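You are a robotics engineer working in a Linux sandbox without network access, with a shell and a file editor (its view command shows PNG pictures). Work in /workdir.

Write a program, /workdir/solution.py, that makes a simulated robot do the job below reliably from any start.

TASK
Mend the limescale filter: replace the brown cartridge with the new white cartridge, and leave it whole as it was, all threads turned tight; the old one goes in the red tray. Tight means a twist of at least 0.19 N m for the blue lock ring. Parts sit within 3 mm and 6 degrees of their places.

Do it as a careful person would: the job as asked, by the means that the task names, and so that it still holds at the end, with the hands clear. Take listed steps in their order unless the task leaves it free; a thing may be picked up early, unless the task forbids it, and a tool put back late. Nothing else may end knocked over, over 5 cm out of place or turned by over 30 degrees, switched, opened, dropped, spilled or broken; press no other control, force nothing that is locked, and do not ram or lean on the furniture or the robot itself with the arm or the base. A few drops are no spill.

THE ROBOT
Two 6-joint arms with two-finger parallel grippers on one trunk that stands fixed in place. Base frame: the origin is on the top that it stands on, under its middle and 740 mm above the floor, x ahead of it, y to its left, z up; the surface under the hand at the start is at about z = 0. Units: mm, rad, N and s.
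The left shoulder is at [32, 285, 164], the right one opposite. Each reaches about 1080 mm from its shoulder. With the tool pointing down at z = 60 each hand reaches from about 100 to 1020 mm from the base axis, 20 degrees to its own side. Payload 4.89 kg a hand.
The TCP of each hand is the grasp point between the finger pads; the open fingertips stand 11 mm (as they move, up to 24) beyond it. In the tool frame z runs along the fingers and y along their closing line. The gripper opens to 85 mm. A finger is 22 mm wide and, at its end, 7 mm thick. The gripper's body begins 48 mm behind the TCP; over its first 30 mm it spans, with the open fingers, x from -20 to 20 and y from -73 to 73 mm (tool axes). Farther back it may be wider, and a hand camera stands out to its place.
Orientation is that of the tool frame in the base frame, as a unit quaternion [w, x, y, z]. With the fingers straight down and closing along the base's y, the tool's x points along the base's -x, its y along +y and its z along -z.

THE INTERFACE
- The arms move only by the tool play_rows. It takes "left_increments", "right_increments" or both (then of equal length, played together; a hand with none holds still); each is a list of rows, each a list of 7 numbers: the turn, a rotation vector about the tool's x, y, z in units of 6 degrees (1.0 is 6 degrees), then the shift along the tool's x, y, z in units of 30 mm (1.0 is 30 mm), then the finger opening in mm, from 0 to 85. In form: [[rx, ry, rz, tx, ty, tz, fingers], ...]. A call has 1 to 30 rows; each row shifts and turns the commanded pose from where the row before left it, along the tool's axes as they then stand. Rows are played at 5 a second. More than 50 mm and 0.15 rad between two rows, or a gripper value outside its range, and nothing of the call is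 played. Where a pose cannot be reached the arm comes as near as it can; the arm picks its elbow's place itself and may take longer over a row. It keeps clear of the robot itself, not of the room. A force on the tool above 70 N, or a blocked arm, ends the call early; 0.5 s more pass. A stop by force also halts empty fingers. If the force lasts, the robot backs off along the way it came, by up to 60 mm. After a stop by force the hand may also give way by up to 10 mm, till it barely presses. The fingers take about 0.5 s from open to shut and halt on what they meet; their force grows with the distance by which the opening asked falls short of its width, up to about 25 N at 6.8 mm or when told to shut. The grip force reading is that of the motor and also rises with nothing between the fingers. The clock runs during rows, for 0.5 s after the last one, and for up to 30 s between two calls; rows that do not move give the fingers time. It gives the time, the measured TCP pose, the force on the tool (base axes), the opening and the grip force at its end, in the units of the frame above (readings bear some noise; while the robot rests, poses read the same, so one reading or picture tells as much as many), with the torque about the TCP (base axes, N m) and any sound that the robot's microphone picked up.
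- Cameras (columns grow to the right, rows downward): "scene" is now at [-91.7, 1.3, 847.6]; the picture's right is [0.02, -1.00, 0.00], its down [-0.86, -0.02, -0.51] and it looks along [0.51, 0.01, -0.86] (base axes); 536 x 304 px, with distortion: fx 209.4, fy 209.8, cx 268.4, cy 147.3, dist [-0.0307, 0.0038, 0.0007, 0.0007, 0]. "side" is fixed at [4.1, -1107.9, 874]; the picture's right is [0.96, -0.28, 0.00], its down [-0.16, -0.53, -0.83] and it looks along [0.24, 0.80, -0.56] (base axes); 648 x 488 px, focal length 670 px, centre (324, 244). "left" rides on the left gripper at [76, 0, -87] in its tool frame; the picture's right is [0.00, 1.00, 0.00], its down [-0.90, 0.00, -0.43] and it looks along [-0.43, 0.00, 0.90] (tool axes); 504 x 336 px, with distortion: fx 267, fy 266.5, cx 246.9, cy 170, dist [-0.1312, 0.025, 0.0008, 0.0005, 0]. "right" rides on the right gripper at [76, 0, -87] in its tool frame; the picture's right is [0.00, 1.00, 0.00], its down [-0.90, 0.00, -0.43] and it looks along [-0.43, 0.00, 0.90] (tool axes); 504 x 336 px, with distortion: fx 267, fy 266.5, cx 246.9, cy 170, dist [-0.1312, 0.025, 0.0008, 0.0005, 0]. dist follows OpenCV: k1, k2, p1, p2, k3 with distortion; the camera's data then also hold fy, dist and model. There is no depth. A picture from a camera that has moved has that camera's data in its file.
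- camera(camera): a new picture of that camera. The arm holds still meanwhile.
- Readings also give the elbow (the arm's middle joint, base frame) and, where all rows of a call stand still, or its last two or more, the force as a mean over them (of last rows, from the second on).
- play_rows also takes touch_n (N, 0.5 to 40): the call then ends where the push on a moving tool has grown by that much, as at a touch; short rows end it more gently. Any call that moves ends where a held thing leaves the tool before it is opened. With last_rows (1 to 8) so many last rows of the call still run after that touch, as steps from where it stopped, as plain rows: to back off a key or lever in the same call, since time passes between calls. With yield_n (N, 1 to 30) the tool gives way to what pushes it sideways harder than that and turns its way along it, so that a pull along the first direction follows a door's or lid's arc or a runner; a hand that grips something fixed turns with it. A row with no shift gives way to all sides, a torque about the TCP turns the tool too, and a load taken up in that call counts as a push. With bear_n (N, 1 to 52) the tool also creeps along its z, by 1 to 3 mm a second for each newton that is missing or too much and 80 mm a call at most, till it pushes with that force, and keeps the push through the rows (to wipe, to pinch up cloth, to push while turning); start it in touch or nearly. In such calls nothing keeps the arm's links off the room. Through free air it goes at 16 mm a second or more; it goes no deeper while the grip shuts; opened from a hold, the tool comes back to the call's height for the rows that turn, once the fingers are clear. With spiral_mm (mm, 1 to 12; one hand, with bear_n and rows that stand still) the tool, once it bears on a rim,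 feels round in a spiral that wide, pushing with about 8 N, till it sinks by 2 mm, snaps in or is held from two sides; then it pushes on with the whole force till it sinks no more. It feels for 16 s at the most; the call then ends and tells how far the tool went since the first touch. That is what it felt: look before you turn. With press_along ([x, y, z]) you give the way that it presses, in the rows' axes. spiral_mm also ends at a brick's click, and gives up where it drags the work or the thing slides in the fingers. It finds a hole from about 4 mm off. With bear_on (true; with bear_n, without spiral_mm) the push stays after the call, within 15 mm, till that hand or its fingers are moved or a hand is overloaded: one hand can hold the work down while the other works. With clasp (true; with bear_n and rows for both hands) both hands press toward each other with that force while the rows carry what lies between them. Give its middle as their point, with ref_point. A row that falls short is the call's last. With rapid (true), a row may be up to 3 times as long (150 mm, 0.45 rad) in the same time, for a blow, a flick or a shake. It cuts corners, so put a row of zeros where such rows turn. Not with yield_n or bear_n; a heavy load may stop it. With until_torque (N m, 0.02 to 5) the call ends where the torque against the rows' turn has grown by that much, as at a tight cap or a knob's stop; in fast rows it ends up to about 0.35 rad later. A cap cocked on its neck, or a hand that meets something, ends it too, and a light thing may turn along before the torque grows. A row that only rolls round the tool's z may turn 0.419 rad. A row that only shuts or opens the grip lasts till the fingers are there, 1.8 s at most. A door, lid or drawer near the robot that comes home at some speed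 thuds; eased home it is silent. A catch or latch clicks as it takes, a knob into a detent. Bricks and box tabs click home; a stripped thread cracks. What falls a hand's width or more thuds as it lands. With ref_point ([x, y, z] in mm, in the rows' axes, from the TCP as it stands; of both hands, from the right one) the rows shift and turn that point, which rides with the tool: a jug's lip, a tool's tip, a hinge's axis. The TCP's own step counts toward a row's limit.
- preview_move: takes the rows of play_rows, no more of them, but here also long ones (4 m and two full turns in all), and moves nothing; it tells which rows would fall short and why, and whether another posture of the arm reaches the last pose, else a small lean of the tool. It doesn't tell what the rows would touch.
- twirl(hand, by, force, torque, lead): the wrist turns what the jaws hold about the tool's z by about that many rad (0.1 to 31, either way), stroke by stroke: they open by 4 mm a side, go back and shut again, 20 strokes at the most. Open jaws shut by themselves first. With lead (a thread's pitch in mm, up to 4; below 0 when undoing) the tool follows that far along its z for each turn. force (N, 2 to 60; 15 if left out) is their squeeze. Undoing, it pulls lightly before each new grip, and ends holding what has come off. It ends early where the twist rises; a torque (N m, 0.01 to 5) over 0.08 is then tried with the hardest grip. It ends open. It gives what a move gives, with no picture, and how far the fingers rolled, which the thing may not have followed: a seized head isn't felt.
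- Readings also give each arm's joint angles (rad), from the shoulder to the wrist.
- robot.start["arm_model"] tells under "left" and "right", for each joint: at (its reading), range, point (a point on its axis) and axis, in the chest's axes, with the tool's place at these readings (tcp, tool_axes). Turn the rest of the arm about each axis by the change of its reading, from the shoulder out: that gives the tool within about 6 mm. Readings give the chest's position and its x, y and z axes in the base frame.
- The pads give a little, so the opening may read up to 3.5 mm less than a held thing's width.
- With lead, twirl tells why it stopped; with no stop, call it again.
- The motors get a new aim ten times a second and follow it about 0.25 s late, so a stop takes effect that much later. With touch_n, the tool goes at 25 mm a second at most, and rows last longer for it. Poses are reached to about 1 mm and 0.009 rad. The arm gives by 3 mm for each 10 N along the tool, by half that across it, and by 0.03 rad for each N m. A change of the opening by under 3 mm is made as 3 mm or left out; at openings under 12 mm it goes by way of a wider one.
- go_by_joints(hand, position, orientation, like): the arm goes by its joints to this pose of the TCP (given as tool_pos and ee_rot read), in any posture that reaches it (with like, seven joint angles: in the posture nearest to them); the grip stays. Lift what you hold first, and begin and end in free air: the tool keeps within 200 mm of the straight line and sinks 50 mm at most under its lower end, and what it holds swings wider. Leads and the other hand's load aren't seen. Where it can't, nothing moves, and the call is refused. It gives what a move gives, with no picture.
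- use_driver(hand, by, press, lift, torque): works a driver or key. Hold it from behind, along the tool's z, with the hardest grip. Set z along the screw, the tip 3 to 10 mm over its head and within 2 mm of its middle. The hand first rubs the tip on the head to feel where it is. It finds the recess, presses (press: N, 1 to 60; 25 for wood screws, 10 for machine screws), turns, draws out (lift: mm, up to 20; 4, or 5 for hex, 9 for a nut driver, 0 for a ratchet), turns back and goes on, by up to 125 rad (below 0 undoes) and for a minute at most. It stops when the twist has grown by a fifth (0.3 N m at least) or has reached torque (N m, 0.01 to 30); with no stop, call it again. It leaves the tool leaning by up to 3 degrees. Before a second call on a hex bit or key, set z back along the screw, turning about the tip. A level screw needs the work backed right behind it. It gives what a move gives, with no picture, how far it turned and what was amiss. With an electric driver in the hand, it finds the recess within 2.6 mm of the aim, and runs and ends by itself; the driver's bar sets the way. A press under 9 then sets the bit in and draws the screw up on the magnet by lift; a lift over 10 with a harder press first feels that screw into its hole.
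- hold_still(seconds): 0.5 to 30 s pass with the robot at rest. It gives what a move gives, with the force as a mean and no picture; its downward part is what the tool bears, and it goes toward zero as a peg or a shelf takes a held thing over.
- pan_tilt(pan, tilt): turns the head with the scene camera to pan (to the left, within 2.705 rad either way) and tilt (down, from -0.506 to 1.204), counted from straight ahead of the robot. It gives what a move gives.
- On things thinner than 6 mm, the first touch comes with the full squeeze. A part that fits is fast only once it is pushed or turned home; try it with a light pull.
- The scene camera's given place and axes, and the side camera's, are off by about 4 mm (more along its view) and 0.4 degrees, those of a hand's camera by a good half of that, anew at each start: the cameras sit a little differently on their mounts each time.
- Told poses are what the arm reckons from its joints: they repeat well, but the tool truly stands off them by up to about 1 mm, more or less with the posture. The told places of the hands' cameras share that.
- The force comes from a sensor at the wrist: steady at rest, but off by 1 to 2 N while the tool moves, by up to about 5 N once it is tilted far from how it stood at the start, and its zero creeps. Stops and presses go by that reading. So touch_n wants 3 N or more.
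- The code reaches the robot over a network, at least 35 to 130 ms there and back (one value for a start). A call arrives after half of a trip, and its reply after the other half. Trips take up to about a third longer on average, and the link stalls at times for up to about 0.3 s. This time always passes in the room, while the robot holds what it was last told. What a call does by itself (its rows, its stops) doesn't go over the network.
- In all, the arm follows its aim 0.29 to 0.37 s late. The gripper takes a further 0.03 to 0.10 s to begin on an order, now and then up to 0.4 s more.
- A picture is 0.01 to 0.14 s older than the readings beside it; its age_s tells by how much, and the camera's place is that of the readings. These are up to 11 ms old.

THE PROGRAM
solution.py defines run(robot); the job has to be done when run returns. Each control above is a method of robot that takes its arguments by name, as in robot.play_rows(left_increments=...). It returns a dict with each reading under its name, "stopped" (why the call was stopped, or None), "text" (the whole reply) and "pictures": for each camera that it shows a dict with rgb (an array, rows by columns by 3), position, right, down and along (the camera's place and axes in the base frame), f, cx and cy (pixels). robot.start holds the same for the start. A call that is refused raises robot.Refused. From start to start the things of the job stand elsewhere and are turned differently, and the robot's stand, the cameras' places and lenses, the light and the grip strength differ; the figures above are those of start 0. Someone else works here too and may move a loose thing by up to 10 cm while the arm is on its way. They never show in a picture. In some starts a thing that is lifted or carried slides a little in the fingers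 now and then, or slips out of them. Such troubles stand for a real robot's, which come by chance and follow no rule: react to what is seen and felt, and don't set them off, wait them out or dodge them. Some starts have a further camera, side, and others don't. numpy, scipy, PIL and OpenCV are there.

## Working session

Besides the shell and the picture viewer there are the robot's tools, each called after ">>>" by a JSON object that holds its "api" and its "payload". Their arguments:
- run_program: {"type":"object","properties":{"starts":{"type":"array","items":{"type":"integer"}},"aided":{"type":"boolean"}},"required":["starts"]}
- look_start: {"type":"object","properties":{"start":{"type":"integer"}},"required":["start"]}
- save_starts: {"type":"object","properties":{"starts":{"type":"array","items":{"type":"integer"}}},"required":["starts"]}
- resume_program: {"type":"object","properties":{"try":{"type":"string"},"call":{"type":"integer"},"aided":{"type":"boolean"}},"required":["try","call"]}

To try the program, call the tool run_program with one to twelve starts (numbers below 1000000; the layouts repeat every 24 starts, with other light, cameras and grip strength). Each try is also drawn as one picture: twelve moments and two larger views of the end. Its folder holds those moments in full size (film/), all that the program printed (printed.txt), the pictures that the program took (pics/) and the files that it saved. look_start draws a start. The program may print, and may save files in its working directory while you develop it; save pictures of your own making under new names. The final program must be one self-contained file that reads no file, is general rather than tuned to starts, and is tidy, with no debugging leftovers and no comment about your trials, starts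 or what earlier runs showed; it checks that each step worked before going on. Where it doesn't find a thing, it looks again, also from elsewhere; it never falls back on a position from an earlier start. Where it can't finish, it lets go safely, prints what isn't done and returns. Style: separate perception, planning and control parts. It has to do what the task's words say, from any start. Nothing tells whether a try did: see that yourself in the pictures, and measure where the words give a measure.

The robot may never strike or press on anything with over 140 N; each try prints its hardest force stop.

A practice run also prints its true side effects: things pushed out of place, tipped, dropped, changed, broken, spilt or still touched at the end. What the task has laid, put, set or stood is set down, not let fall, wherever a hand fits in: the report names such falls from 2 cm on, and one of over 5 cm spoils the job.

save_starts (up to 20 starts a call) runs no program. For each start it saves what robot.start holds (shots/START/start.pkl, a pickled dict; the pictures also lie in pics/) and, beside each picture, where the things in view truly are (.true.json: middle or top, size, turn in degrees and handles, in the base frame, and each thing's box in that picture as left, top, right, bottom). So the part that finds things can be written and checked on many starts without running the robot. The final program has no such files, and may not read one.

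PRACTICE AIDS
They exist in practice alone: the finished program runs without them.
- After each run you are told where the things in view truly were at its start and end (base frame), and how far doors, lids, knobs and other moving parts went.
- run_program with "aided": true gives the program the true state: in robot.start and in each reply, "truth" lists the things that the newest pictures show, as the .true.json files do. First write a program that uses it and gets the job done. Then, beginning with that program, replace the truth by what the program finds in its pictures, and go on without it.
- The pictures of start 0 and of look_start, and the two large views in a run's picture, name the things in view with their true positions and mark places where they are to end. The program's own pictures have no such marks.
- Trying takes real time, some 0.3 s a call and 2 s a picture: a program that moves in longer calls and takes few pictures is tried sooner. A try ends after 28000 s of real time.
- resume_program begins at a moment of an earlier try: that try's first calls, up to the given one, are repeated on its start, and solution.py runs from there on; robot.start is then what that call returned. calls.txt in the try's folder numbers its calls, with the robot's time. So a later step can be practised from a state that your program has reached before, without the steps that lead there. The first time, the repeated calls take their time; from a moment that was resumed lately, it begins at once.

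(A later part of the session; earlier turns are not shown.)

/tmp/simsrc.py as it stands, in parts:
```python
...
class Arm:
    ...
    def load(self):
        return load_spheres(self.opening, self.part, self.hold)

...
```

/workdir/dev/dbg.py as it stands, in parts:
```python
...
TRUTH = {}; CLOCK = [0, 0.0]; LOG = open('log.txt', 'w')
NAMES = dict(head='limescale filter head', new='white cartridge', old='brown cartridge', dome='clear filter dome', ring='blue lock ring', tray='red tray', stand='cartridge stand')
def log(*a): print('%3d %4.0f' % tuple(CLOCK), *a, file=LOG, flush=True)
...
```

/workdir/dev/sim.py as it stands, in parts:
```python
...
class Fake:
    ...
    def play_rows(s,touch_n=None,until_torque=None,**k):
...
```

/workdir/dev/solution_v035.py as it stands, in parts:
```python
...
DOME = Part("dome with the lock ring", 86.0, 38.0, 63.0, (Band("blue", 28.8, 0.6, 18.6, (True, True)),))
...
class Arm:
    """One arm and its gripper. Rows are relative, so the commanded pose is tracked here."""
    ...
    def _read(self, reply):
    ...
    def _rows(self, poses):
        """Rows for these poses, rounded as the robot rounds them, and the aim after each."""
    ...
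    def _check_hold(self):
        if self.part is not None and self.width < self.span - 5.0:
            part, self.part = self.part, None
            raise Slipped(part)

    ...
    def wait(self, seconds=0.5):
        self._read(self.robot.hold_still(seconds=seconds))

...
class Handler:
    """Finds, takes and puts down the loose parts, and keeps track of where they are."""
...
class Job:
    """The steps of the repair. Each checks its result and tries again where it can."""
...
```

```bash
cd /workdir/dev; cat p3_ctrl.py p4_cell.py
```

```text
# ======================================================================================
# Control
# ======================================================================================

class Arm:
    """One arm and its gripper. Rows are relative, so the commanded pose is tracked here."""

    def __init__(self, robot, side):
        self.robot, self.side = robot, side
        self.pose = Pose(np.zeros(3), 0.0, 0.0)
        self.opening = OPEN
        self.part = self.hold = None
        self.span = 0.0                 # the width of what the fingers were last shut on
        self._read(robot.start)
        self.adopt_reading()

    def _read(self, reply):
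        prefix = self.side + "_"
        w, x, y, z = reply[prefix + "ee_rot"]
        self.reply = reply
        self.place = np.array(reply[prefix + "tool_pos"], float)
        self.axes = Rotation.from_quat([x, y, z, w]).as_matrix()
        self.force = np.array(reply.get(prefix + "mean force", reply[prefix + "force"]), float)
        self.torque = np.array(reply[prefix + "wrist_torque"], float)
        self.width = reply[prefix + "opening"]

    def measured(self):
        yaw = self.pose.yaw + wrap(bearing(self.axes[:, 1]) - 90.0 - self.pose.yaw)
        return Pose(self.place, yaw, math.degrees(math.atan2(self.axes[2, 0], -self.axes[2, 2])))

    def adopt_reading(self):
        """Takes the measured pose as the commanded one."""
        self.pose = self.measured()
        self._aim = (self.place, self.axes)

    def _rows(self, poses):
        """Rows for these poses, rounded as the robot rounds them, and the aim after each."""
        (place, axes), rows, aims = self._aim, [], []
        for pose in poses:
            turn = Rotation.from_matrix(axes.T @ tool_axes(pose.yaw, pose.tilt)).as_rotvec().round(4)
            shift = (axes.T @ (pose.p - place)).round(1)
            rows.append([float(v) for v in (*np.degrees(turn) / 6.0, *shift / 30.0, self.opening)])
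            place, axes = place + axes @ shift, axes @ Rotation.from_rotvec(turn).as_matrix()
            aims.append((place, axes))
        return rows, aims

    def _stop_on(self, path):
        """After an early end, the command lies on the path where the tool got to."""
        here = self.measured()
        fine = [q for a, b in zip(path, path[1:]) for q in [a] + between(a, b, 0.2, 0.2)]
        misses = [pose_span(q, here._replace(yaw=q.yaw + wrap(here.yaw - q.yaw))) for q in fine]
        self.pose = fine[int(np.argmin(misses))]
        self._aim = (self.pose.p, tool_axes(self.pose.yaw, self.pose.tilt))
        if min(misses) > 8.0:
            self.adopt_reading()

    def follow(self, poses, **options):
        """Plays the poses, one row each. False if a call ended early."""
        for first in range(0, len(poses), 30):
            stretch = poses[first:first + 30]
            rows, aims = self._rows(stretch)
            self._read(self.robot.play_rows(**{self.side + "_increments": rows}, **options))
            ended_early = self.reply["stopped"] or "out of reach" in self.reply["text"]
            if ended_early:
                self._stop_on([self.pose] + stretch)
                log('   stop', self.side, self.reply["stopped"] or [l for l in self.reply["text"].split('\n') if 'reach' in l], self.place, self.force) if not options or 'left the' in str(self.reply["stopped"]) else None  #D
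            else:
                self.pose, self._aim = stretch[-1], aims[-1]
            self._check_hold()
            if ended_early:
                return False
        return True

    def settle(self):
        """In free air, makes up for what the tool stands off its commanded place. False if that is stopped."""
        if np.linalg.norm(self.place - self.pose.p) < 0.6:
            return True
        self.wait()
        log('      settle', self.place - self.pose.p) if np.linalg.norm(self.place - self.pose.p) > 1.5 else None  #D
        self._aim = (self.place, self._aim[1])
        return self.follow([self.pose])

    def _check_hold(self):
        if self.part is not None and self.width < self.span - 5.0:
            part, self.part = self.part, None
            raise Slipped(part)

    def can_follow(self, poses):
        """Asks the robot, without moving, whether the arm gets through these poses."""
        keep = np.unique(np.linspace(0, len(poses) - 1, min(30, len(poses))).round().astype(int))
        rows, _ = self._rows([poses[i] for i in keep])
        try:
            return "fall short" not in self.robot.preview_move(**{self.side + "_increments": rows})["text"]
        except self.robot.Refused:
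            return True

    def move(self, pose, shift=ROW_SHIFT, turn=ROW_TURN, **options):
        return self.follow(between(self.pose, pose, shift, turn), **options)

    def set_fingers(self, opening):
        self.opening = float(opening)
        self.follow([self.pose])

    def grip(self, width):
        """Shuts the fingers; True if they meet something of this width."""
        self.span = width
        self.set_fingers(width - 9.0)
        return abs(self.width - width + 1.0) < 3.5

    def release(self):
        self.part = None
        self.set_fingers(min(OPEN, self.span + 22.0))

    def load(self):
        return load_spheres(self.opening, self.part, self.hold)

    def feel(self, pose, step, force=4.0):
        """Goes to the pose in short rows; False if a touch stopped it on the way."""
        return self.move(pose, shift=step, turn=2.0, touch_n=force)

    def work_down(self):
        """Bears down lightly, and feels round in a small spiral till the held part sinks."""
        self._read(self.robot.play_rows(**{self.side + "_increments": [[0.0] * 6 + [self.opening]]}, bear_n=8.0,
                                        spiral_mm=4.0, press_along=[float(v) for v in -self.axes[2]]))
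        self.adopt_reading()
        self._check_hold()

    def twist(self, xy, readings=0):
        """The torque on the tool about the upright axis through this place, averaged with further readings."""
        twists = []
        for count in range(readings + 1):
            if count:
                self.wait()
            twists.append(self.torque[2] + np.cross(self.place - at(xy, 0), self.force)[2] / 1000.0)
        return float(np.mean(twists))

    def wait(self, seconds=0.5):
        self._read(self.robot.hold_still(seconds=seconds))

    def picture(self):
        return self.robot.camera(camera=self.side)["pictures"][self.side]


class Cell:
    """Both arms with what is known of the table: moves clear of things, and looks for them."""

    def __init__(self, robot):
        self.robot = robot
        self.arms = {side: Arm(robot, side) for side in SIDES}
        self.planner = Planner(robot.start)
        self.arm = None                 # the arm at work; the other one rests
        self.mounts = {}
        self.overview = []
        self.view = None                # the latest picture of a hand camera
        self.plate = None
        self.head_top = SEAT_Z + DOME.length

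    # ---- moving ----

    def go(self, pose, then=()):
        """Takes the working arm to the pose if it can also go on through the further ones."""
        arm = self.arm
        for path in itertools.islice(self.planner.routes(arm.side, arm.pose, pose, arm.load()), 3):
            if arm.can_follow(path + list(then)):
                return arm.follow(path) and arm.settle()
            log('   preview refuses', arm.side, pose)  #D
        log('   no way', arm.side, pose)  #D
        return False

    def reach(self, options, skip=(), load=None):
        """Goes to the first pose of the best of these pose lists, and returns that list, or None."""
        arm = self.arm
        ranked = self.planner.rank(arm.side, options, arm.load() if load is None else load, skip, arm.pose.yaw)
        for _, poses in ranked[:3] + ranked[3::3]:
            if self.go(poses[0], poses[1:]):
                return poses
        return None

    def rest(self):
        """Sends the working arm up and out to its side."""
        arm = self.arm
        if arm is None:
            return
        if arm.part is None and arm.opening != OPEN:
            arm.set_fingers(OPEN)
        for _ in range(3):
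            if self.go(self.planner.links[arm.side].rest_pose()):
                self.arm = None
                return
            arm.feel(shifted(arm.pose, 50.0 * UP), 4.0, 6.0)
        raise Trouble(f"the {arm.side} arm cannot get out of the way")

    def use(self, side):
        if self.arm is not self.arms[side]:
            self.rest()
            self.arm = self.arms[side]

    def holding(self):
        return self.arm is not None and self.arm.part is not None

    def approach(self, task, *errands, least=-math.inf, precise=True):
        """Like `reach`, with the empty hand that best serves the task and the errands that are to follow it."""
        def merit(side):
            ranks = [self.planner.rank(side, *errand) for errand in (task, *errands)]
            return min(rank[0][0] if rank else -math.inf for rank in ranks)

        merits = {side: merit(side) for side in SIDES}
        for side in sorted(SIDES, key=lambda side: -merits[side] - 6.0 * (self.arm is self.arms[side])):
            if merits[side] > least:
                self.use(side)
                if self.arm.opening != OPEN:
                    self.arm.set_fingers(OPEN)
                if precise:
                    self.calibrate()
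                poses = self.reach(task.options, task.skip, task.load)
                if poses:
                    return poses
        return None

    # ---- looking ----

    def look(self):
        arm = self.arm
        self.view = View(arm.picture(), self.mounts.get(arm.side), arm.part is None and arm.opening == OPEN)
        return self.view

    def wake(self):
        """Lifts both hands above everything and parks them."""
        for arm in self.arms.values():
            arm.move(raised(arm.pose, max(arm.pose.p[2], SAFE_Z)))
        for side in sorted(SIDES, key=lambda side: -abs(self.arms[side].pose.p[1])):
            self.arm = self.arms[side]
            self.rest()

    def survey(self, shift=(0.0, 0.0, 0.0)):
        """Pictures the whole table from high up, and maps what stands on it."""
        self.rest()
        self.robot.pan_tilt(pan=0.0, tilt=1.15)
        self.overview = [View(self.robot.camera(camera="scene")["pictures"]["scene"], open_fingers=False)]
        points = [np.zeros((0, 3))]
        for side, sense in zip(SIDES, (-1, 1)):
            self.use(side)
            for x, y, yaw, tilt in ((600, 220, -150.0 * sense, 25.0), (400, 170, 0.0, 12.0), (300, 170, 0.0, 38.0)):
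                views = []
                for step in ((0, 0, 0), (0, 70 * sense, 0), (-70, 0, 0)):
                    if self.go(self.planner.links[side].unwound(Pose(np.add((x, y * sense, 500), step) + shift, yaw, tilt))):
                        views.append(self.look())
                if len(views) == 3:
                    points.append(stereo_points(views[0], views[1:]))
                self.overview += views[:2]
        points = np.vstack(points)
        self.planner.set_tops(height_map(points[~self.planner.own_body(points)]))
        save('survey', (self.overview, points, self.planner.tops))  #D

    def watch(self, finder, near, z, other_side=False):
        """Looks for a thing around a place, from this height and then from higher up and other sides.

        `finder(view, near)` gives None or the thing, as a tuple that begins with its place.
        """
        looks = 0
        for rise, aside in ((0, 0), (110, 0), (0, 110), (110, 130), (200, 0), (200, 160)):
            options = lookouts(near, z + rise, 45.0 * self.holding(), aside)
            if other_side or looks > 1:
                options = [poses for poses in options if abs(wrap(poses[0].yaw - bearing(self.view.axes[2]))) > 60]
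            if self.reach(options) if self.holding() else self.approach(Errand(options, load_spheres(OPEN), ()), precise=False):
                found, looks = finder(self.look(), near), looks + 1
                if found is not None or looks == 3:
                    return found
        return None

    def search(self, name, finder, hint, z, patches, other_side=False):
        """Finds a thing: at the hint, else wherever an overview of the table shows these patches of colour.

        Anywhere but at the hint, it must show at the same place from a second side: a printed picture does not.
        """
        def places():
            yield from likely_places(self.overview, self.planner.tops, patches)[:6] if hint is None else [hint]
            for shift in () if self.holding() else ((0, 0, 0), (40, 40, -40)):
                self.survey(shift)
                yield from likely_places(self.overview, self.planner.tops, patches)[:6]

        for place in places():
            log('   candidate', name, place) if place is not hint else None  #D
            found = self.watch(finder, place, z, other_side)
            if found is None:
                continue
            if place is hint and apart(found[0], hint) < 8.0:
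                return found
            again = self.watch(finder, found[0], z, other_side=True)
            log('   confirm', name, found[0], again and again[0])  #D
            if again is not None and apart(again[0], found[0]) < 16.0:
                return again
        raise Trouble(f"the {name} was not found")

    def note_part(self, part, sighting):
        """Enters a part among the obstacles, or takes it out."""
        points = None
        if sighting is not None:
            foot, axis = sighting.foot, sighting.axis
            points = np.vstack([tube_points(foot, axis, part.length, part.width / 2),
                                tube_points(foot, axis, part.bands[0].end, part.bands[0].radius)])
            self.planner.claim(part.name, foot + axis * part.length / 2, 55.0, 130.0)
        self.planner.set_obstacle(part.name, points)

    def note_head(self, plate=None, top=None):
        if plate is not None:
            if self.plate is not None:
                plate = plate._replace(yaw=self.plate.yaw + wrap(2 * (plate.yaw - self.plate.yaw)) / 2)
            self.plate = plate
            self.planner.claim("head", plate.xy, 85.0, 160.0)
        self.head_top = top or self.head_top
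        self.planner.set_obstacle("head", head_points(self.plate, self.head_top))

    def find_head(self, other_side=False):
        hint = None if self.plate is None else self.plate.xy
        patches = [Patch("brass", 25.0, 15.0, 140.0), Patch("blue", RING_Z, 35.0, 90.0)]
        self.note_head(self.search("filter head", find_plate, hint, 200.0, patches, other_side))

    def calibrate(self):
        """Finds how the working hand's camera sits, from views of the plate from several sides."""
        arm = self.arm
        for _ in range(3):
            if arm.side in self.mounts:
                return
            options = self.planner.rank(arm.side, lookouts(self.plate.xy, 170.0), arm.load())
            poses = sorted((poses[0] for _, poses in options), key=lambda pose: pose.yaw)
            poses = [pose for pose in poses if abs(pose.yaw - poses[len(poses) // 2].yaw) <= 105]
            poses = [poses[i] for i in np.linspace(0, len(poses) - 1, 4).round().astype(int)] if poses else []
            poses += [Pose(at(self.plate.xy, 290.0) + 45 * toward(pose.yaw), pose.yaw, 0.0) for pose in poses[-2:-1]]
            views = [self.look() for pose in poses if self.go(pose)]
            pairs = [(view, plate) for view in views for plate in [find_plate(view, self.plate.xy)] if plate]
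            if len(pairs) >= 3:
                plate, mount, worst = fit_plate(*zip(*pairs), with_mount=True)
                log('calibrated', arm.side, len(pairs), mount.round(2).tolist(), 'worst %.2f' % worst, 'err', plate.xy - tr('head')[:2])  #D
                if worst < 1.5:
                    self.mounts[arm.side] = mount
                    return self.note_head(plate)
            self.find_head()
            self.use(arm.side)
        raise Trouble(f"the {arm.side} camera could not be checked against the head's plate")

    def free_spots(self, near, errand):
        """Bare places on the table for the working hand's errand: the roomy ones near this place first."""
        sights, cramped = [], []
        spots = [at(middle, 0) + r * toward(a) for middle in (near, self.plate.xy)
                 for r in (0, 50, 100, 130, 160, 200, 250) for a in range(0, 360, 15 if r else 360)]
        for spot, gap in zip(spots, self.planner.floor_gaps(spots)):
            shares = [share for view in self.overview[1:] for share in [bare_share(view, spot, 45)] if share is not None]
            if gap > 45 and shares and np.median(shares) > 0.75:
                sights.append((min(gap, 85) - 0.1 * apart(spot, near) + 300 * min(np.median(shares), 0.97), spot))
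        for _, spot in sorted(sights, key=lambda sight: -sight[0]):
            ranks = self.planner.rank(self.arm.side, *errand(spot))
            if len(ranks) >= 4 and ranks[3][0] > GOOD_ROOM:
                yield spot
            elif ranks and ranks[0][0] > 6.0:
                cramped.append(spot)
        yield from cramped
```

```bash
cd /workdir/dev; cat p5a_ring.py p5c_job.py; cat build.sh dbg.py x3.py
```

```text
class RingHand:
    """A slanted hand at the lock ring. It turns the ring by circling the filter's axis."""

    WIDTH, OPENING = 58.0, 72.0

    def __init__(self, cell, ring_z, undoing):
        self.cell, self.z = cell, ring_z
        self.sense = 1.0 if undoing else -1.0
        self.turned = self.press = self.idle = 0.0
        self.grips = 0
        self.come()

    def come(self):
        """Finds the head and brings the better placed hand to the ring."""
        cell = self.cell
        for _ in range(5):
            cell.find_head()
            windows = {side: cell.planner.ring_window(side, cell.plate.xy, self.z) for side in SIDES}
            spans = {side: w[1] - w[0] + 10 * (cell.arm is cell.arms[side]) for side, w in windows.items() if w}
            if not spans:
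                break
            cell.use(max(spans, key=spans.get))
            cell.calibrate()
            self.arm, self.xy = cell.arm, cell.plate.xy
            if self._come_near(*windows[self.arm.side]):
                return
        raise Trouble("no hand gets at the lock ring")

    def _come_near(self, low, high):
        arm = self.arm
        arm.set_fingers(OPEN)
        while high - low >= 30.0:
            self.first, self.last = (low, high) if self.sense > 0 else (high, low)
            if self.cell.go(self._pose(self.first, back=55.0), [self._pose(self.first)] + self._arc(self.first, self.last, 0.0)):
                log('ring window', arm.side, low, high)  #D
                seen = self._sight()
                if seen is None or apart(seen.foot, self.xy) > 3.0:
                    return False
                arm.set_fingers(self.OPENING)
                if arm.feel(self._pose(self.first), 4.0):
                    return True
                self.leave()
                return False
            low, high = low + 10.0, high - 10.0
        return False

    def _sight(self):
        view = self.cell.look()
        seen = find_standing_dome(view, self.xy, z=SEAT_Z + self.z - RING_Z)
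        plate = find_plate(view, self.xy)  #D
        log('   ring seen', seen and (seen.foot[:2] - tr('ring')[:2], 'sup %.2f' % seen.support), 'axis err', self.xy - tr('head')[:2], 'plate', plate and (plate.xy - tr('head')[:2], len(plate.holes), '%.1f' % wrap(2 * (plate.yaw - self.cell.plate.yaw))))  #D
        return seen

    def _pose(self, yaw, rise=0.0, back=0.0):
        return drawn_back(ring_pose(self.xy, self.z + 3.0 + rise, yaw), back)

    def _arc(self, start, end, rise, lead=0.0, step=7.5):
        yaws = np.linspace(start, end, max(1, math.ceil(abs(end - start) / step)) + 1)[1:]
        return [self._pose(yaw, rise + lead * (yaw - start) / 360.0) for yaw in yaws]

    def stroke_left(self):
        return abs(self.last - self.arm.pose.yaw)

    def take(self, press, stroke=360.0):
        """Grips the ring where a stroke this long, or the longest one, begins, and presses down by that many mm."""
        self.grips += 1
        if self.grips > 90:
            raise Trouble("the lock ring does not follow the hand")
        for _ in range(3):
            arm = self.arm
            self.let_go()
            has_room = self.stroke_left() >= min(stroke, abs(self.last - self.first) - 0.1)
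            went = has_room or arm.follow(self._arc(arm.pose.yaw, self.first, 0.0))
            self.idle = arm.twist(self.xy, 2)
            if went and arm.grip(self.WIDTH):
                self.press = press
                arm.move(self._pose(arm.pose.yaw, -press))
                return
            self.leave()
            self.come()
        raise Trouble("the fingers do not close on the lock ring")

    def turn(self, angle=360.0, step=7.5, **options):
        """Turns the held ring on by this angle, to the stroke's end at most. False if the turn was stopped."""
        start = self.arm.pose.yaw
        end = start + self.sense * min(angle, self.stroke_left())
        went_on = self.arm.follow(self._arc(start, end, -self.press, PITCH, step), **options)
        angle = self.arm.pose.yaw - start
        self.turned += self.sense * angle
        self.z = float(np.clip(self.z + PITCH * angle / 360.0, RING_Z, RING_Z + PITCH * TURNS))
        return went_on

    def turn_to(self, goal, press):
        """Turns the ring, stroke by stroke, till about this angle has been turned in all."""
        while self.turned < goal - 20.0:
            self.take(press)
            self.turn(goal - self.turned)
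            log('   turned %.0f tw %.2f' % (self.turned, self.resistance()), self.arm.force, 'yaws', [TRUTH[NAMES[k]]['yaw'] for k in ('head', 'ring') if NAMES[k] in TRUTH])  #D

    def ease_on(self, press, wanted):
        """One stroke in small steps, ended once the twist seems over the wanted one. Gives the twist reached."""
        self.take(press, stroke=40.0)
        readings = [0.0]
        while len(readings) <= 14 and self.stroke_left() > 1.0 and np.mean(readings[-2:]) < 1.2 * wanted:
            self.turn(4.0 if readings[-1] < 0.5 * wanted else 2.0, step=2.0)
            readings.append(self.resistance())
        twist = self.release_twist()
        log('   turned %.0f' % self.turned, np.round(readings, 2).tolist(), 'twist %.2f' % twist)  #D
        return twist

    def resistance(self):
        """A rough reading of the twist with which the ring resists."""
        return -self.sense * (self.arm.twist(self.xy) - self.idle)

    def release_twist(self):
        """Lets go, and gives the twist that this took off the tool: the sensor's own offset drops out of it."""
        held = self.arm.twist(self.xy, 3)
        self.let_go()
        return -self.sense * (held - self.arm.twist(self.xy, 3))

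    def lifts_freely(self):
        """Pulls lightly on the ring and lets go. True if the thread did not hold it."""
        if self.arm.opening > self.WIDTH:
            self.take(press=0.0, stroke=0.0)
        arm = self.arm
        arm.move(self._pose(arm.pose.yaw, 2.5))
        arm.wait()
        pulling = arm.force[2]
        self.let_go()
        arm.wait()
        log('   pull %.1f' % (arm.force[2] - pulling))  #D
        return arm.force[2] - pulling < 3.5

    def let_go(self):
        if self.arm.opening < self.WIDTH:
            self.arm.move(self._pose(self.arm.pose.yaw))
            self.arm.set_fingers(self.OPENING)

    def leave(self):
        self.let_go()
        self.arm.move(self._pose(self.arm.pose.yaw, back=55.0), shift=20.0)


# ======================================================================================
# The job
# ======================================================================================

TIGHT = 0.33            # the twist that the ring has to show, well over the 0.19 asked for
FULL_RUN = 360.0 * TURNS


class Job:
    """The steps of the repair. Each checks its result and tries again where it can."""

    def __init__(self, robot):
        self.cell = Cell(robot)
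        self.parts = Handler(self.cell)

    def steps(self):
        return [("find the parts", self.take_stock),
                ("undo the lock ring", self.undo_ring),
                ("set the dome aside", self.set_dome_aside),
                ("put the brown cartridge in the red tray", self.discard_old),
                ("fit the white cartridge", lambda: self.fit(NEW)),
                ("put the dome back", lambda: self.fit(DOME)),
                ("tighten the lock ring", self.close_up),
                ("clear the hands", self.cell.rest)]

    def persist(self, attempt, failure):
        """Repeats an attempt till it reports success.

        A part that slips out is found again. After other trouble, the table is mapped anew, once.
        """
        mapped_anew = False
        for _ in range(8):
            try:
                if attempt():
                    return
            except Slipped as slip:
                log('SLIPPED', slip.part.name, self.cell.arm.place)  #D
                print(f"Note: {slip}; fetching it.")
                self.parts.recover(slip.part)
            except Trouble:
                if mapped_anew or self.cell.holding():
                    raise
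                self.cell.survey()
                mapped_anew = True
        raise Trouble(failure)

    def take_stock(self):
        self.cell.wake()
        self.cell.survey()
        self.cell.find_head()
        self.parts.find_part(NEW)
        self.parts.find_tray()

    def break_loose(self):
        """Turns the ring off its seat. A head that turns along is turned back, and then held down harder."""
        cell = self.cell
        for press in (6.0, 9.0, 12.0):
            hand = RingHand(cell, RING_Z, undoing=True)
            yaw = cell.plate.yaw
            hand.take(press)
            log('F', hand.arm.force, 'w', hand.arm.width)  #D
            hand.turn(8.0, step=2.0)
            log('   break %.2f' % hand.resistance(), hand.arm.force)  #D
            hand.turn(22.0)
            twist = hand.release_twist()
            log('   loose? twist= %.2f' % twist)  #D
            if twist < 0.18:
                return hand
            hand.leave()
            cell.find_head()
            log('   head turned %.1f' % (cell.plate.yaw - yaw))  #D
            if cell.plate.yaw - yaw < 10.0:
                return RingHand(cell, RING_Z, undoing=True)
            hand = RingHand(cell, RING_Z, undoing=False)
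            hand.take(press=0.0)
            hand.turn(cell.plate.yaw - yaw, step=3.0)
            hand.leave()
        raise Trouble("the head turns along with the lock ring")

    def undo_ring(self, height=0.0):
        """Unscrews the ring from this height over its seat. A ring that has come free must not be pressed: it binds."""
        hand = RingHand(self.cell, RING_Z + height, undoing=True) if height else self.break_loose()
        run = FULL_RUN * (1.0 - height / (PITCH * TURNS))
        hand.turn_to(run - 50.0, press=3.0)
        for more in np.arange(60.0 if run else 0.0, FULL_RUN, 120.0):
            hand.turn_to(run + more, press=0.0)
            if hand.lifts_freely():
                return hand.leave()
        raise Trouble("the lock ring does not come off")

    def set_dome_aside(self):
        parts = self.parts

        def attempt():
            if DOME in parts.on_head:
                if not parts.take(DOME, parts.head_errand(DOME)):
                    self.undo_ring(height=PITCH * TURNS)
                    return False
                parts.put_on_table(self.cell.plate.xy)
            return True

        self.persist(attempt, "the dome does not come off")

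    def discard_old(self):
        parts = self.parts

        def attempt():
            if OLD not in parts.on_head and OLD not in parts.fallen and parts.is_in_tray(OLD):
                return True
            if parts.take(OLD, parts.tray_errand(OLD)):
                parts.put_in_tray()
            return False

        try:
            self.persist(attempt, "the brown cartridge does not get into the tray")
        except Trouble:
            if OLD not in parts.fallen or not parts.is_in_tray(OLD):    # one that fell into the tray may stay there
                raise

    def fit(self, part):
        parts = self.parts

        def attempt():
            if part is DOME and NEW not in parts.on_head:
                self.fit(NEW)
            if part in parts.on_head:
                expected = PITCH * TURNS * (part is DOME)       # the dome's ring rests on the top of its thread
                height = parts.height_on_head(part, expected)
                if height is None:
                    parts.find_fallen(part, self.cell.plate.xy)
                elif height < expected + 3.0:
                    return True
            if parts.take(part, parts.head_errand(part)):
                parts.put_on_head()
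            return False

        self.persist(attempt, f"the {part.name} does not sit on the head")

    def tighten_ring(self):
        """Runs the ring down its thread, then turns it on in small steps till it is tight. Gives the twist reached."""
        hand = RingHand(self.cell, RING_Z + PITCH * TURNS, undoing=False)
        twist, press = 0.0, 5.0
        while twist < TIGHT:
            if hand.turned > 2 * FULL_RUN:
                raise Trouble("the lock ring does not take")
            if twist < 0.5 * TIGHT and hand.turned < FULL_RUN - 60.0:
                hand.take(press=3.0)
                ran_freely = hand.turn(FULL_RUN - 50.0 - hand.turned, until_torque=0.35)
                twist = 0.0 if ran_freely else hand.release_twist()
                log('   turned %.0f tw %.2f' % (hand.turned, twist), hand.arm.force, ran_freely)  #D
            else:
                press = min(press + 1.5 * (twist > 0.5 * TIGHT), 11.0)      # holds the head ever faster
                twist = hand.ease_on(press, TIGHT)
        hand.leave()
        return twist

    def close_up(self):
        """Tightens the ring. One that gets tight above its place is undone, and the dome is seated anew."""
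        for _ in range(3):
            twist = self.tighten_ring()
            height = self.parts.height_on_head(DOME, 0.0)
            if height is not None and height <= 3.5:
                print(f"The lock ring is home, tightened with {twist:.2f} N m.")
                return
            if height is not None:
                self.undo_ring(min(height, PITCH * TURNS))
                self.set_dome_aside()
            self.fit(DOME)
        raise Trouble("the lock ring does not go home")

    def give_up(self):
        """Stands down what a hand holds, at worst right where it is, and takes the hands away."""
        cell = self.cell
        for step in (lambda: cell.holding() and self.parts.put_on_table(MIDDLE),
                     lambda: cell.holding() and self.parts.put_down_here(), cell.rest):
            try:
                step()
            except (Trouble, cell.robot.Refused) as trouble:
                print(f"While clearing up: {trouble}.")


def run(robot):
    robot = Spy(robot)  #D
    job = Job(robot)
    steps = job.steps()
    for index, (name, step) in enumerate(steps):
        try:
            log('==', name)  #D
            step()
        except (Trouble, robot.Refused) as trouble:
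            log('TROUBLE', trouble)  #D
            job.give_up()
            print(f"Stopped: {trouble}. Not done: {', '.join(name for name, _ in steps[index:])}.")
            return
    print("Done.")
#!/bin/bash
# build.sh [final | extra files...]
cd /workdir/dev
P="p0_base.py p1a_cam.py p1b_fit.py p1c_plate.py p1d_find.py p2_plan.py p3_ctrl.py p4_cell.py p5a_ring.py p5b_parts.py p5c_job.py"
if [ "$1" = final ]; then cat $P | grep -v '#D$' > ../solution.py
else cat $P dbg.py "$@" > ../solution.py; fi
python3 -m py_compile ../solution.py && wc -l ../solution.py

import pickle, time
np.set_printoptions(precision=1, suppress=True, linewidth=200)
TRUTH = {}; CLOCK = [0, 0.0]; LOG = open('log.txt', 'w')
NAMES = dict(head='limescale filter head', new='white cartridge', old='brown cartridge', dome='clear filter dome', ring='blue lock ring', tray='red tray', stand='cartridge stand')
def log(*a): print('%3d %4.0f' % tuple(CLOCK), *a, file=LOG, flush=True)
def save(name, x): pickle.dump(name == 'survey' and x[1:] or x, open(name + '.pkl', 'wb'))
def note_truth(r):
    for t in r.get('truth', []) or []:
        old = TRUTH.get(t['name']); TRUTH[t['name']] = t
        if old and 'centre' in t and (np.abs(np.subtract(old['centre'], t['centre'])).max() > 1.5 or abs(old.get('tilt', 0) - t.get('tilt', 0)) > 1.5):
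            log('      truth', t['name'], t['centre'], 'yaw', t['yaw'], 'tilt', t.get('tilt'))
def tr(k):
    t = TRUTH.get(NAMES.get(k, k)); return np.array(t['centre'], float) if t else np.full(3, np.nan)
class Spy:
    def __init__(self, robot):
        self._r = robot; self.start = robot.start; self.Refused = robot.Refused; note_truth(robot.start)
    def __getattr__(self, name):
        def call(**k):
            r = getattr(self._r, name)(**k); CLOCK[0] += 1; CLOCK[1] = r.get('time', CLOCK[1]); note_truth(r)
            for l in r.get('text', '').split('\n'):
                if any(w in l.lower() for w in ('sound', 'heard', 'thud', 'click', 'crack')): log('      text', l)
            return r
        return call

import random as _r
RNG = _r.Random(); INJ = dict(left=3, p=0.3, skip_tighten=False, parts=None)
_follow = Arm.follow
def follow(self, poses, **options):
    if self.part is not None and INJ['left'] > 0 and not options and len(poses) >= 3 and RNG.random() < INJ['p'] * (1.6 if self.part is DOME else 1):
        INJ['left'] -= 1
        poses = poses[:30]; k = RNG.randrange(len(poses))
        stretch = poses[:k + 3]; stretch += [stretch[-1]] * (k + 5 - len(stretch))
        rows, aims = self._rows(stretch[:30])
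        for row in rows[k:k + 3]: row[6] = self.part.width + 7
        log('INJECT stop ', self.part.name, 'row', k, 'of', len(poses), poses[k].p, 'hold', np.array(self.hold))
        self._read(self.robot.play_rows(**{self.side + '_increments': rows}))
        self.pose, self._aim = stretch[:30][-1], aims[-1]
        self.wait(); self._check_hold()
        return False
    return _follow(self, poses, **options)
Arm.follow = follow
if INJ['skip_tighten']: Job.close_up = lambda self: None
```

```bash
cd /workdir; ls runs/035_start9623 runs/035_start9623/pics | head -150 | tr '\n' ' '; echo; cat runs/035_start9623/printed.txt; sed -n 375,480p runs/035_start9623/calls.txt | cut -c1-170; cat dev/t_sl.py; cat dev/mont.py
```

```text
runs/035_start9623: calls.txt film film.png pics printed.txt solution.py  runs/035_start9623/pics: 000_left.json 000_left.png 000_right.json 000_right.png 000_scene.json 000_scene.png 000_side.json 000_side.png 018_scene.json 018_scene.png 026_right.json 026_right.png 029_right.json 029_right.png 033_right.json 033_right.png 039_right.json 039_right.png 045_right.json 045_right.png 050_right.json 050_right.png 056_right.json 056_right.png 062_right.json 062_right.png 067_right.json 067_right.png 082_left.json 082_left.png 085_left.json 085_left.png 088_left.json 088_left.png 095_left.json 095_left.png 1002_left.json 1002_left.png 1005_left.json 1005_left.png 100_left.json 100_left.png 1010_left.json 1010_left.png 1015_left.json 1015_left.png 1018_left.json 1018_left.png 106_left.json 106_left.png 109_left.json 109_left.png 115_left.json 115_left.png 120_left.json 120_left.png 126_left.json 126_left.png 129_left.json 129_left.png 132_left.json 132_left.png 136_left.json 136_left.png 142_left.json 142_left.png 147_left.json 147_left.png 153_left.json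 153_left.png 158_left.json 158_left.png 164_left.json 164_left.png 167_left.json 167_left.png 170_left.json 170_left.png 174_left.json 174_left.png 178_left.json 178_left.png 287_left.json 287_left.png 297_left.json 297_left.png 302_left.json 302_left.png 313_left.json 313_left.png 321_left.json 321_left.png 326_left.json 326_left.png 331_left.json 331_left.png 342_left.json 342_left.png 347_left.json 347_left.png 353_left.json 353_left.png 359_left.json 359_left.png 369_left.json 369_left.png 374_left.json 374_left.png 383_left.json 383_left.png 393_left.json 393_left.png 396_left.json 396_left.png 399_left.json 399_left.png 405_left.json 405_left.png 408_left.json 408_left.png 411_left.json 411_left.png 417_left.json 417_left.png 423_left.json 423_left.png 426_left.json 426_left.png 432_left.json 432_left.png 435_left.json 435_left.png 441_left.json 441_left.png 444_left.json 444_left.png 450_left.json 450_left.png 454_left.json 454_left.png 460_left.json 
Note: the dome with the lock ring slipped out of the fingers; fetching it.
Stopped: the dome with the lock ring could not be picked up. Not done: put the dome back, tighten the lock ring, clear the hands.
375 530.5 s camera
376 535.4 s preview_move
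377 537.3 s play_rows
378 538.4 s hold_still
379 539.3 s play_rows
380 539.4 s camera
381 541.9 s play_rows
382 543.0 s play_rows
383 543.0 s camera
384 545.3 s play_rows
385 545.7 s preview_move
386 546.6 s play_rows
387 547.7 s hold_still
388 548.7 s play_rows
389 548.7 s camera
390 551.1 s play_rows
391 552.2 s play_rows
392 552.3 s camera
393 554.6 s play_rows
394 555.0 s preview_move
395 555.9 s play_rows
396 557.0 s hold_still
397 557.9 s play_rows
398 558.0 s camera
399 560.4 s play_rows
400 561.4 s play_rows
401 561.5 s camera
402 563.8 s play_rows
403 564.1 s preview_move
404 565.3 s play_rows
405 566.4 s hold_still
406 567.3 s play_rows
407 567.4 s camera
408 569.9 s play_rows
409 571.0 s play_rows
410 571.0 s camera
411 573.4 s play_rows
412 573.7 s preview_move
413 574.9 s play_rows
414 576.0 s hold_still
415 576.9 s play_rows
416 577.0 s camera
417 579.3 s play_rows
418 580.3 s play_rows
419 580.4 s camera
420 582.9 s play_rows
421 584.5 s play_rows
422 585.7 s play_rows
423 585.8 s preview_move
424 587.6 s play_rows
425 588.6 s hold_still
426 589.6 s play_rows
427 589.7 s camera
428 590.2 s preview_move
429 592.4 s play_rows
430 593.4 s hold_still
431 594.4 s play_rows
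432 594.4 s camera
433 594.9 s preview_move
434 597.3 s play_rows
435 597.4 s camera
436 597.9 s preview_move
437 602.6 s play_rows
438 603.7 s hold_still
439 604.6 s play_rows
440 604.7 s camera
441 604.8 s preview_move
442 607.2 s play_rows
443 608.2 s hold_still
444 609.2 s play_rows
445 609.2 s camera
446 609.8 s preview_move
447 612.1 s play_rows
448 612.2 s camera
449 612.3 s preview_move
450 614.7 s play_rows
451 615.7 s hold_still
452 616.7 s play_rows
453 616.8 s camera
454 617.2 s preview_move
455 619.6 s play_rows
456 619.7 s camera
457 619.8 s preview_move
458 622.1 s play_rows
459 623.2 s hold_still
460 624.2 s play_rows
461 624.2 s camera
462 624.7 s preview_move
463 627.1 s play_rows
464 628.2 s hold_still
465 629.1 s play_rows
466 629.2 s camera
467 629.3 s preview_move
468 631.8 s play_rows
469 631.9 s camera
470 632.4 s preview_move
471 634.7 s play_rows
472 634.8 s camera
473 634.9 s preview_move
474 637.3 s play_rows
475 637.4 s camera
476 637.8 s preview_move
477 640.2 s play_rows
478 641.3 s hold_still
479 642.2 s play_rows
480 642.3 s camera
exec(open('/workdir/dev/t_rank0.py').read())
D='/workdir/runs/035_start9623/pics/'
ims=[]
for n in (393,396,399,405,408,411,471,476,479,485,490,493,501,511,536,675,678,800,815,999):
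    v=V(D+'%d_left.png'%n); near=(254,-23) if n<415 else (323,-30); level=9.6
    ring=best_of(fit_part([v],DOME,at(b.place,28.8)-level*toward(y),toward(y),(1.,.04)) for b in blobs(v,'blue',34.8,48,80) if apart(b.place,near)<60 for y in range(0,180,20))
    im=np.zeros((71,201),np.float32)
    if ring is not None:
        m=ring.foot+level*ring.axis; a=toward(bearing(ring.axis*-np.sign(ring.axis[0])))
        sw=unit(np.cross(a,v.place-m)); P=m+np.arange(-100,101.)[None,:,None]*a+np.arange(-35,36.)[:,None,None]*sw
        im=v.sample(v.rgb.mean(2),v.project(P)); im=np.clip((im/np.median(im)-.55)*400,0,255)
    im=cv2.resize(im.astype(np.uint8),None,fx=1.5,fy=1.5); cv2.putText(im,'%d %s'%(n,ring and '%.0f'%bearing(a)),(2,12),0,.4,0); ims.append(im)
Image.fromarray(np.vstack([np.hstack(ims[i:i+4]) for i in range(0,20,4)])).save('/tmp/m.png')
import sys
from PIL import Image, ImageDraw
out, cols, scale = sys.argv[1], int(sys.argv[2]), float(sys.argv[3])
fs = sys.argv[4:]
ims=[Image.open(f).convert('RGB') for f in fs]
w=int(max(i.width for i in ims)*scale); h=int(max(i.height for i in ims)*scale)
W=Image.new('RGB',(w*cols,h*((len(ims)+cols-1)//cols)))
for k,(f,im) in enumerate(zip(fs,ims)):
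    im=im.resize((int(im.width*scale),int(im.height*scale)),Image.LANCZOS)
    ImageDraw.Draw(im).text((3,3),f[-34:],fill=(255,255,0))
    W.paste(im,((k%cols)*w,(k//cols)*h))
W.save(out)
```

```bash
cd /workdir; D=runs/035_start9623/pics; python3 dev/mont.py /tmp/m.png 3 0.9 $D/383_left.png $D/399_left.png $D/405_left.png $D/411_left.png $D/417_left.png $D/423_left.png $D/426_left.png $D/432_left.png $D/476_left.png; cat dev/t_rank0.py; python3 - <<'E'
import json
for n in (383,393,396,399,405,408,411,417,423,426,432,435,441,444,450,454,460):
    j=json.load(open('/workdir/runs/035_start9623/pics/%d_left.json'%n)); print(n, j['position'], j['along'])
E
```

```text
import sys,json,pickle,glob,os
from PIL import Image
P="p0_base p1a_cam p1b_fit p1c_plate p1d_find p2_plan".split()
exec('\n'.join(l for f in P for l in open('/workdir/dev/%s.py'%f).read().split('\n') if not l.endswith('#D'))); np.set_printoptions(precision=0,suppress=True,linewidth=200)
def V(f,**k):
    j=json.load(open(f[:-3]+'json')); j['rgb']=np.array(Image.open(f).convert('RGB')); return View(j,**k)
def truth(k):
    T={}
    for f in glob.glob('/workdir/shots/%d/pics/*.true.json'%k):
        j=json.load(open(f))
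        for t in (j if isinstance(j,list) else j.get('things',[])): T[t['name']]=t
    return T
def cases():
    for d in sorted(glob.glob('/workdir/runs/03[014-9]_start*')+glob.glob('/workdir/runs/029_start*')):
        n=int(d.split('start')[1]); fs=[f for f in sorted(glob.glob(d+'/pics/*.png')) if '/000_' not in f][:19]
        ov=[V(fs[0],open_fingers=False)]+[V(f) for i,f in enumerate(fs[1:]) if i%3<2]
        if not os.path.exists(d+'/tops.npy'):
            pl=Planner(pickle.load(open('/workdir/shots/%d/start.pkl'%(n%24),'rb')))
            pts=np.vstack([stereo_points(V(fs[i]),[V(fs[i+1]),V(fs[i+2])]) for i in range(1,19,3)]); np.save(d+'/tops.npy',height_map(pts[~pl.own_body(pts)]))
        yield n,ov,np.load(d+'/tops.npy'),truth(n%24)
383 [264.8, -95.7, 190.2] [0.2159, 0.376, -0.9011]
393 [200.3, 16.5, 287.8] [0.2175, 0.3732, -0.9019]
396 [276.8, 16.6, 287.9] [-0.2174, 0.3718, -0.9025]
399 [330.6, -45.3, 287.7] [-0.2178, 0.3735, -0.9017]
405 [224.6, -89.4, 287.9] [0.2144, 0.3741, -0.9023]
408 [200.4, 15.7, 288.0] [0.2143, 0.373, -0.9027]
411 [144.7, -15.3, 194.1] [0.4303, -0.0325, -0.9021]
417 [144.5, -15.8, 193.6] [0.43, -0.0284, -0.9024]
423 [253.5, -10.0, 153.3] [0.4423, -0.0041, -0.8969]
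426 [254.1, -9.6, 139.8] [0.4334, -0.0012, -0.9012]
432 [253.6, -0.1, 154.0] [0.4334, -0.0016, -0.9012]
435 [254.0, -0.3, 139.2] [0.434, -0.0016, -0.9009]
441 [274.8, 16.9, 153.9] [0.4334, -0.0016, -0.9012]
444 [274.6, 16.8, 139.4] [0.4344, -0.0015, -0.9006]
450 [274.8, -31.3, 154.1] [0.4335, -0.0014, -0.9012]
454 [275.2, -31.6, 139.2] [0.4344, -0.0018, -0.9007]
460 [227.8, -31.6, 153.7] [0.4286, -0.0003, -0.9035]
```

View /tmp/m.png

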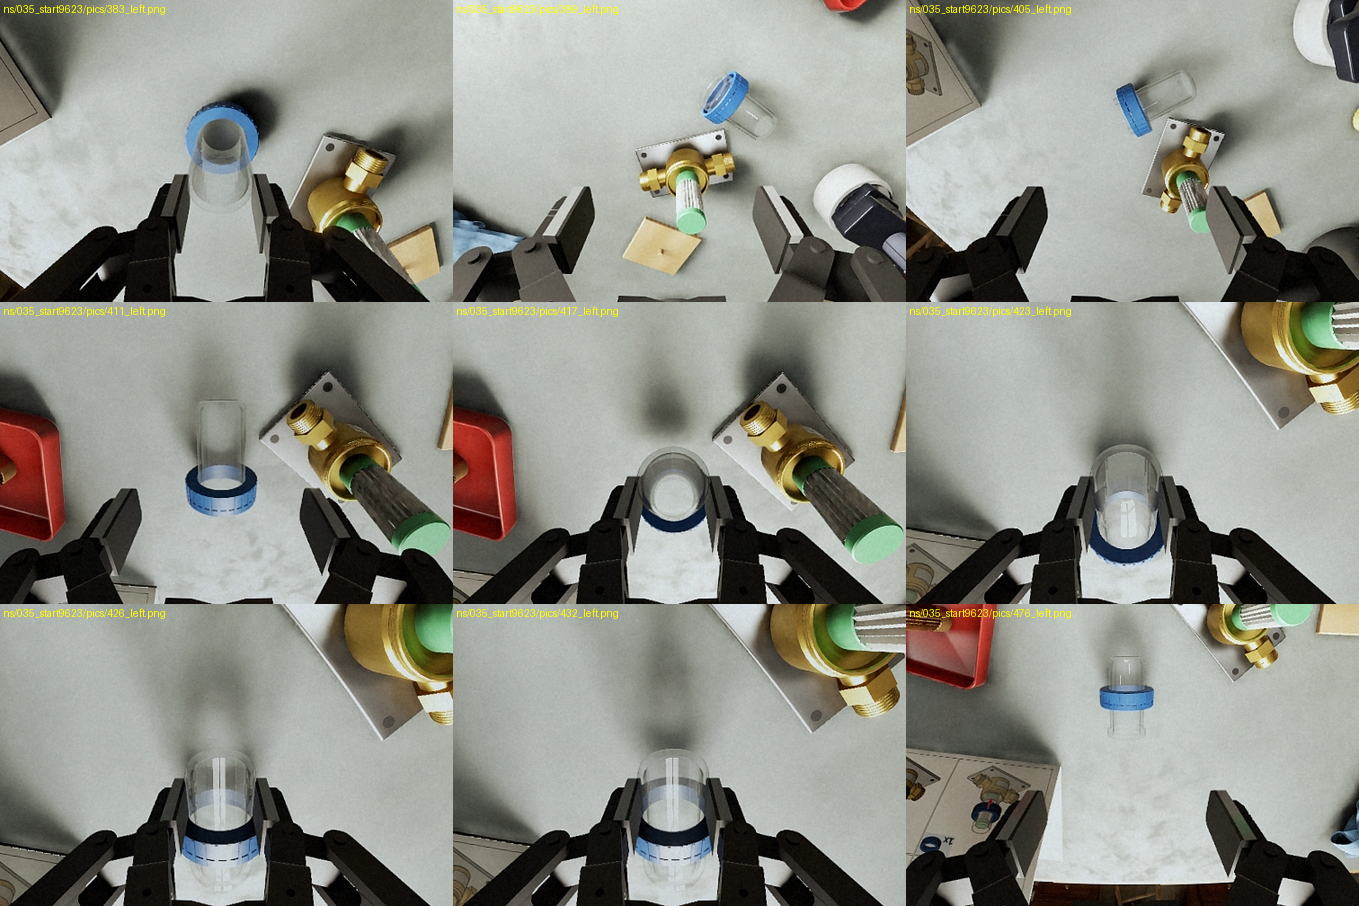

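```bash
cd /workdir
cat > dev/x6.py <<'E'

import random as _r
RNG = _r.Random(); INJ = dict(armed=False)
_follow = Arm.follow
def follow(self, poses, **options):
    if self.part is not None and INJ['armed'] and not options and len(poses) >= 3 and (RNG.random() < 0.75 or INJ['armed'] > 1):
        INJ['armed'] = False
        poses = poses[:30]; k = RNG.randrange(len(poses))
        stretch = poses[:k + 3]; stretch += [stretch[-1]] * (k + 5 - len(stretch))
        rows, aims = self._rows(stretch[:30])
        for row in rows[k:k + 3]: row[6] = self.part.width + 7
        log('INJECT ', self.part.name, 'row', k, 'of', len(poses), poses[k].p)
        self._read(self.robot.play_rows(**{self.side + '_increments': rows}))
        self.pose, self._aim = stretch[:30][-1], aims[-1]
        self.wait(); self._check_hold()
        return False
    if self.part is not None and INJ['armed'] and len(poses) >= 3: INJ['armed'] += 1
    return _follow(self, poses, **options)
Arm.follow = follow
LEFT = [5]
_put = Handler.put_on_head
def put_on_head(self):
    if self.cell.arm.part is DOME and LEFT[0] > 0:
        LEFT[0] -= 1; INJ['armed'] = 1
    return _put(self)
Handler.put_on_head = put_on_head
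_rec = Handler.recover
def recover(self, part):
    try: return _rec(self, part)
    finally:
        d, r = TRUTH[NAMES['dome']], TRUTH[NAMES['ring']]
        log('OUTCOME dome', d['centre'], 'tilt', d.get('tilt'), 'ring', r['centre'], 'tilt', r.get('tilt'), 'sep %.1f' % np.linalg.norm(np.subtract(d['centre'], r['centre'])))
Handler.recover = recover
Job.close_up = lambda self: None
E
cat dev/an.sh dev/lg.sh; dev/build.sh x6.py
```

```text
#!/bin/bash
for d in /workdir/runs/$1_start*; do echo "## $(basename $d)"; grep -E "stop |missed|SLIPPED|hold changed|lower dome|again|spiral|twist|no way|refuses|TROUBLE|stuck|text|break|on head. dome|candidate.*candidate" $d/log.txt | grep -v "twist 0.0\|twist -0" | sed 's/np.float64//g; s/dome with the lock ring/dome/; s/stopped in row//; s/; the commanded pose is now the measured one//' | cut -c1-${W:-130}; done
#!/bin/bash
# lg.sh run_start [pattern-to-drop]
grep -v "truth\|   turned .* tw \|ring seen\|head err\|in hand\|candidate\|confirm\|saw \|${2:-zzzz}" /workdir/runs/$1/log.txt | sed 's/np.float64//g; s/dome with the lock ring/dome/' | cut -c1-${W:-170}
2118 ../solution.py
```

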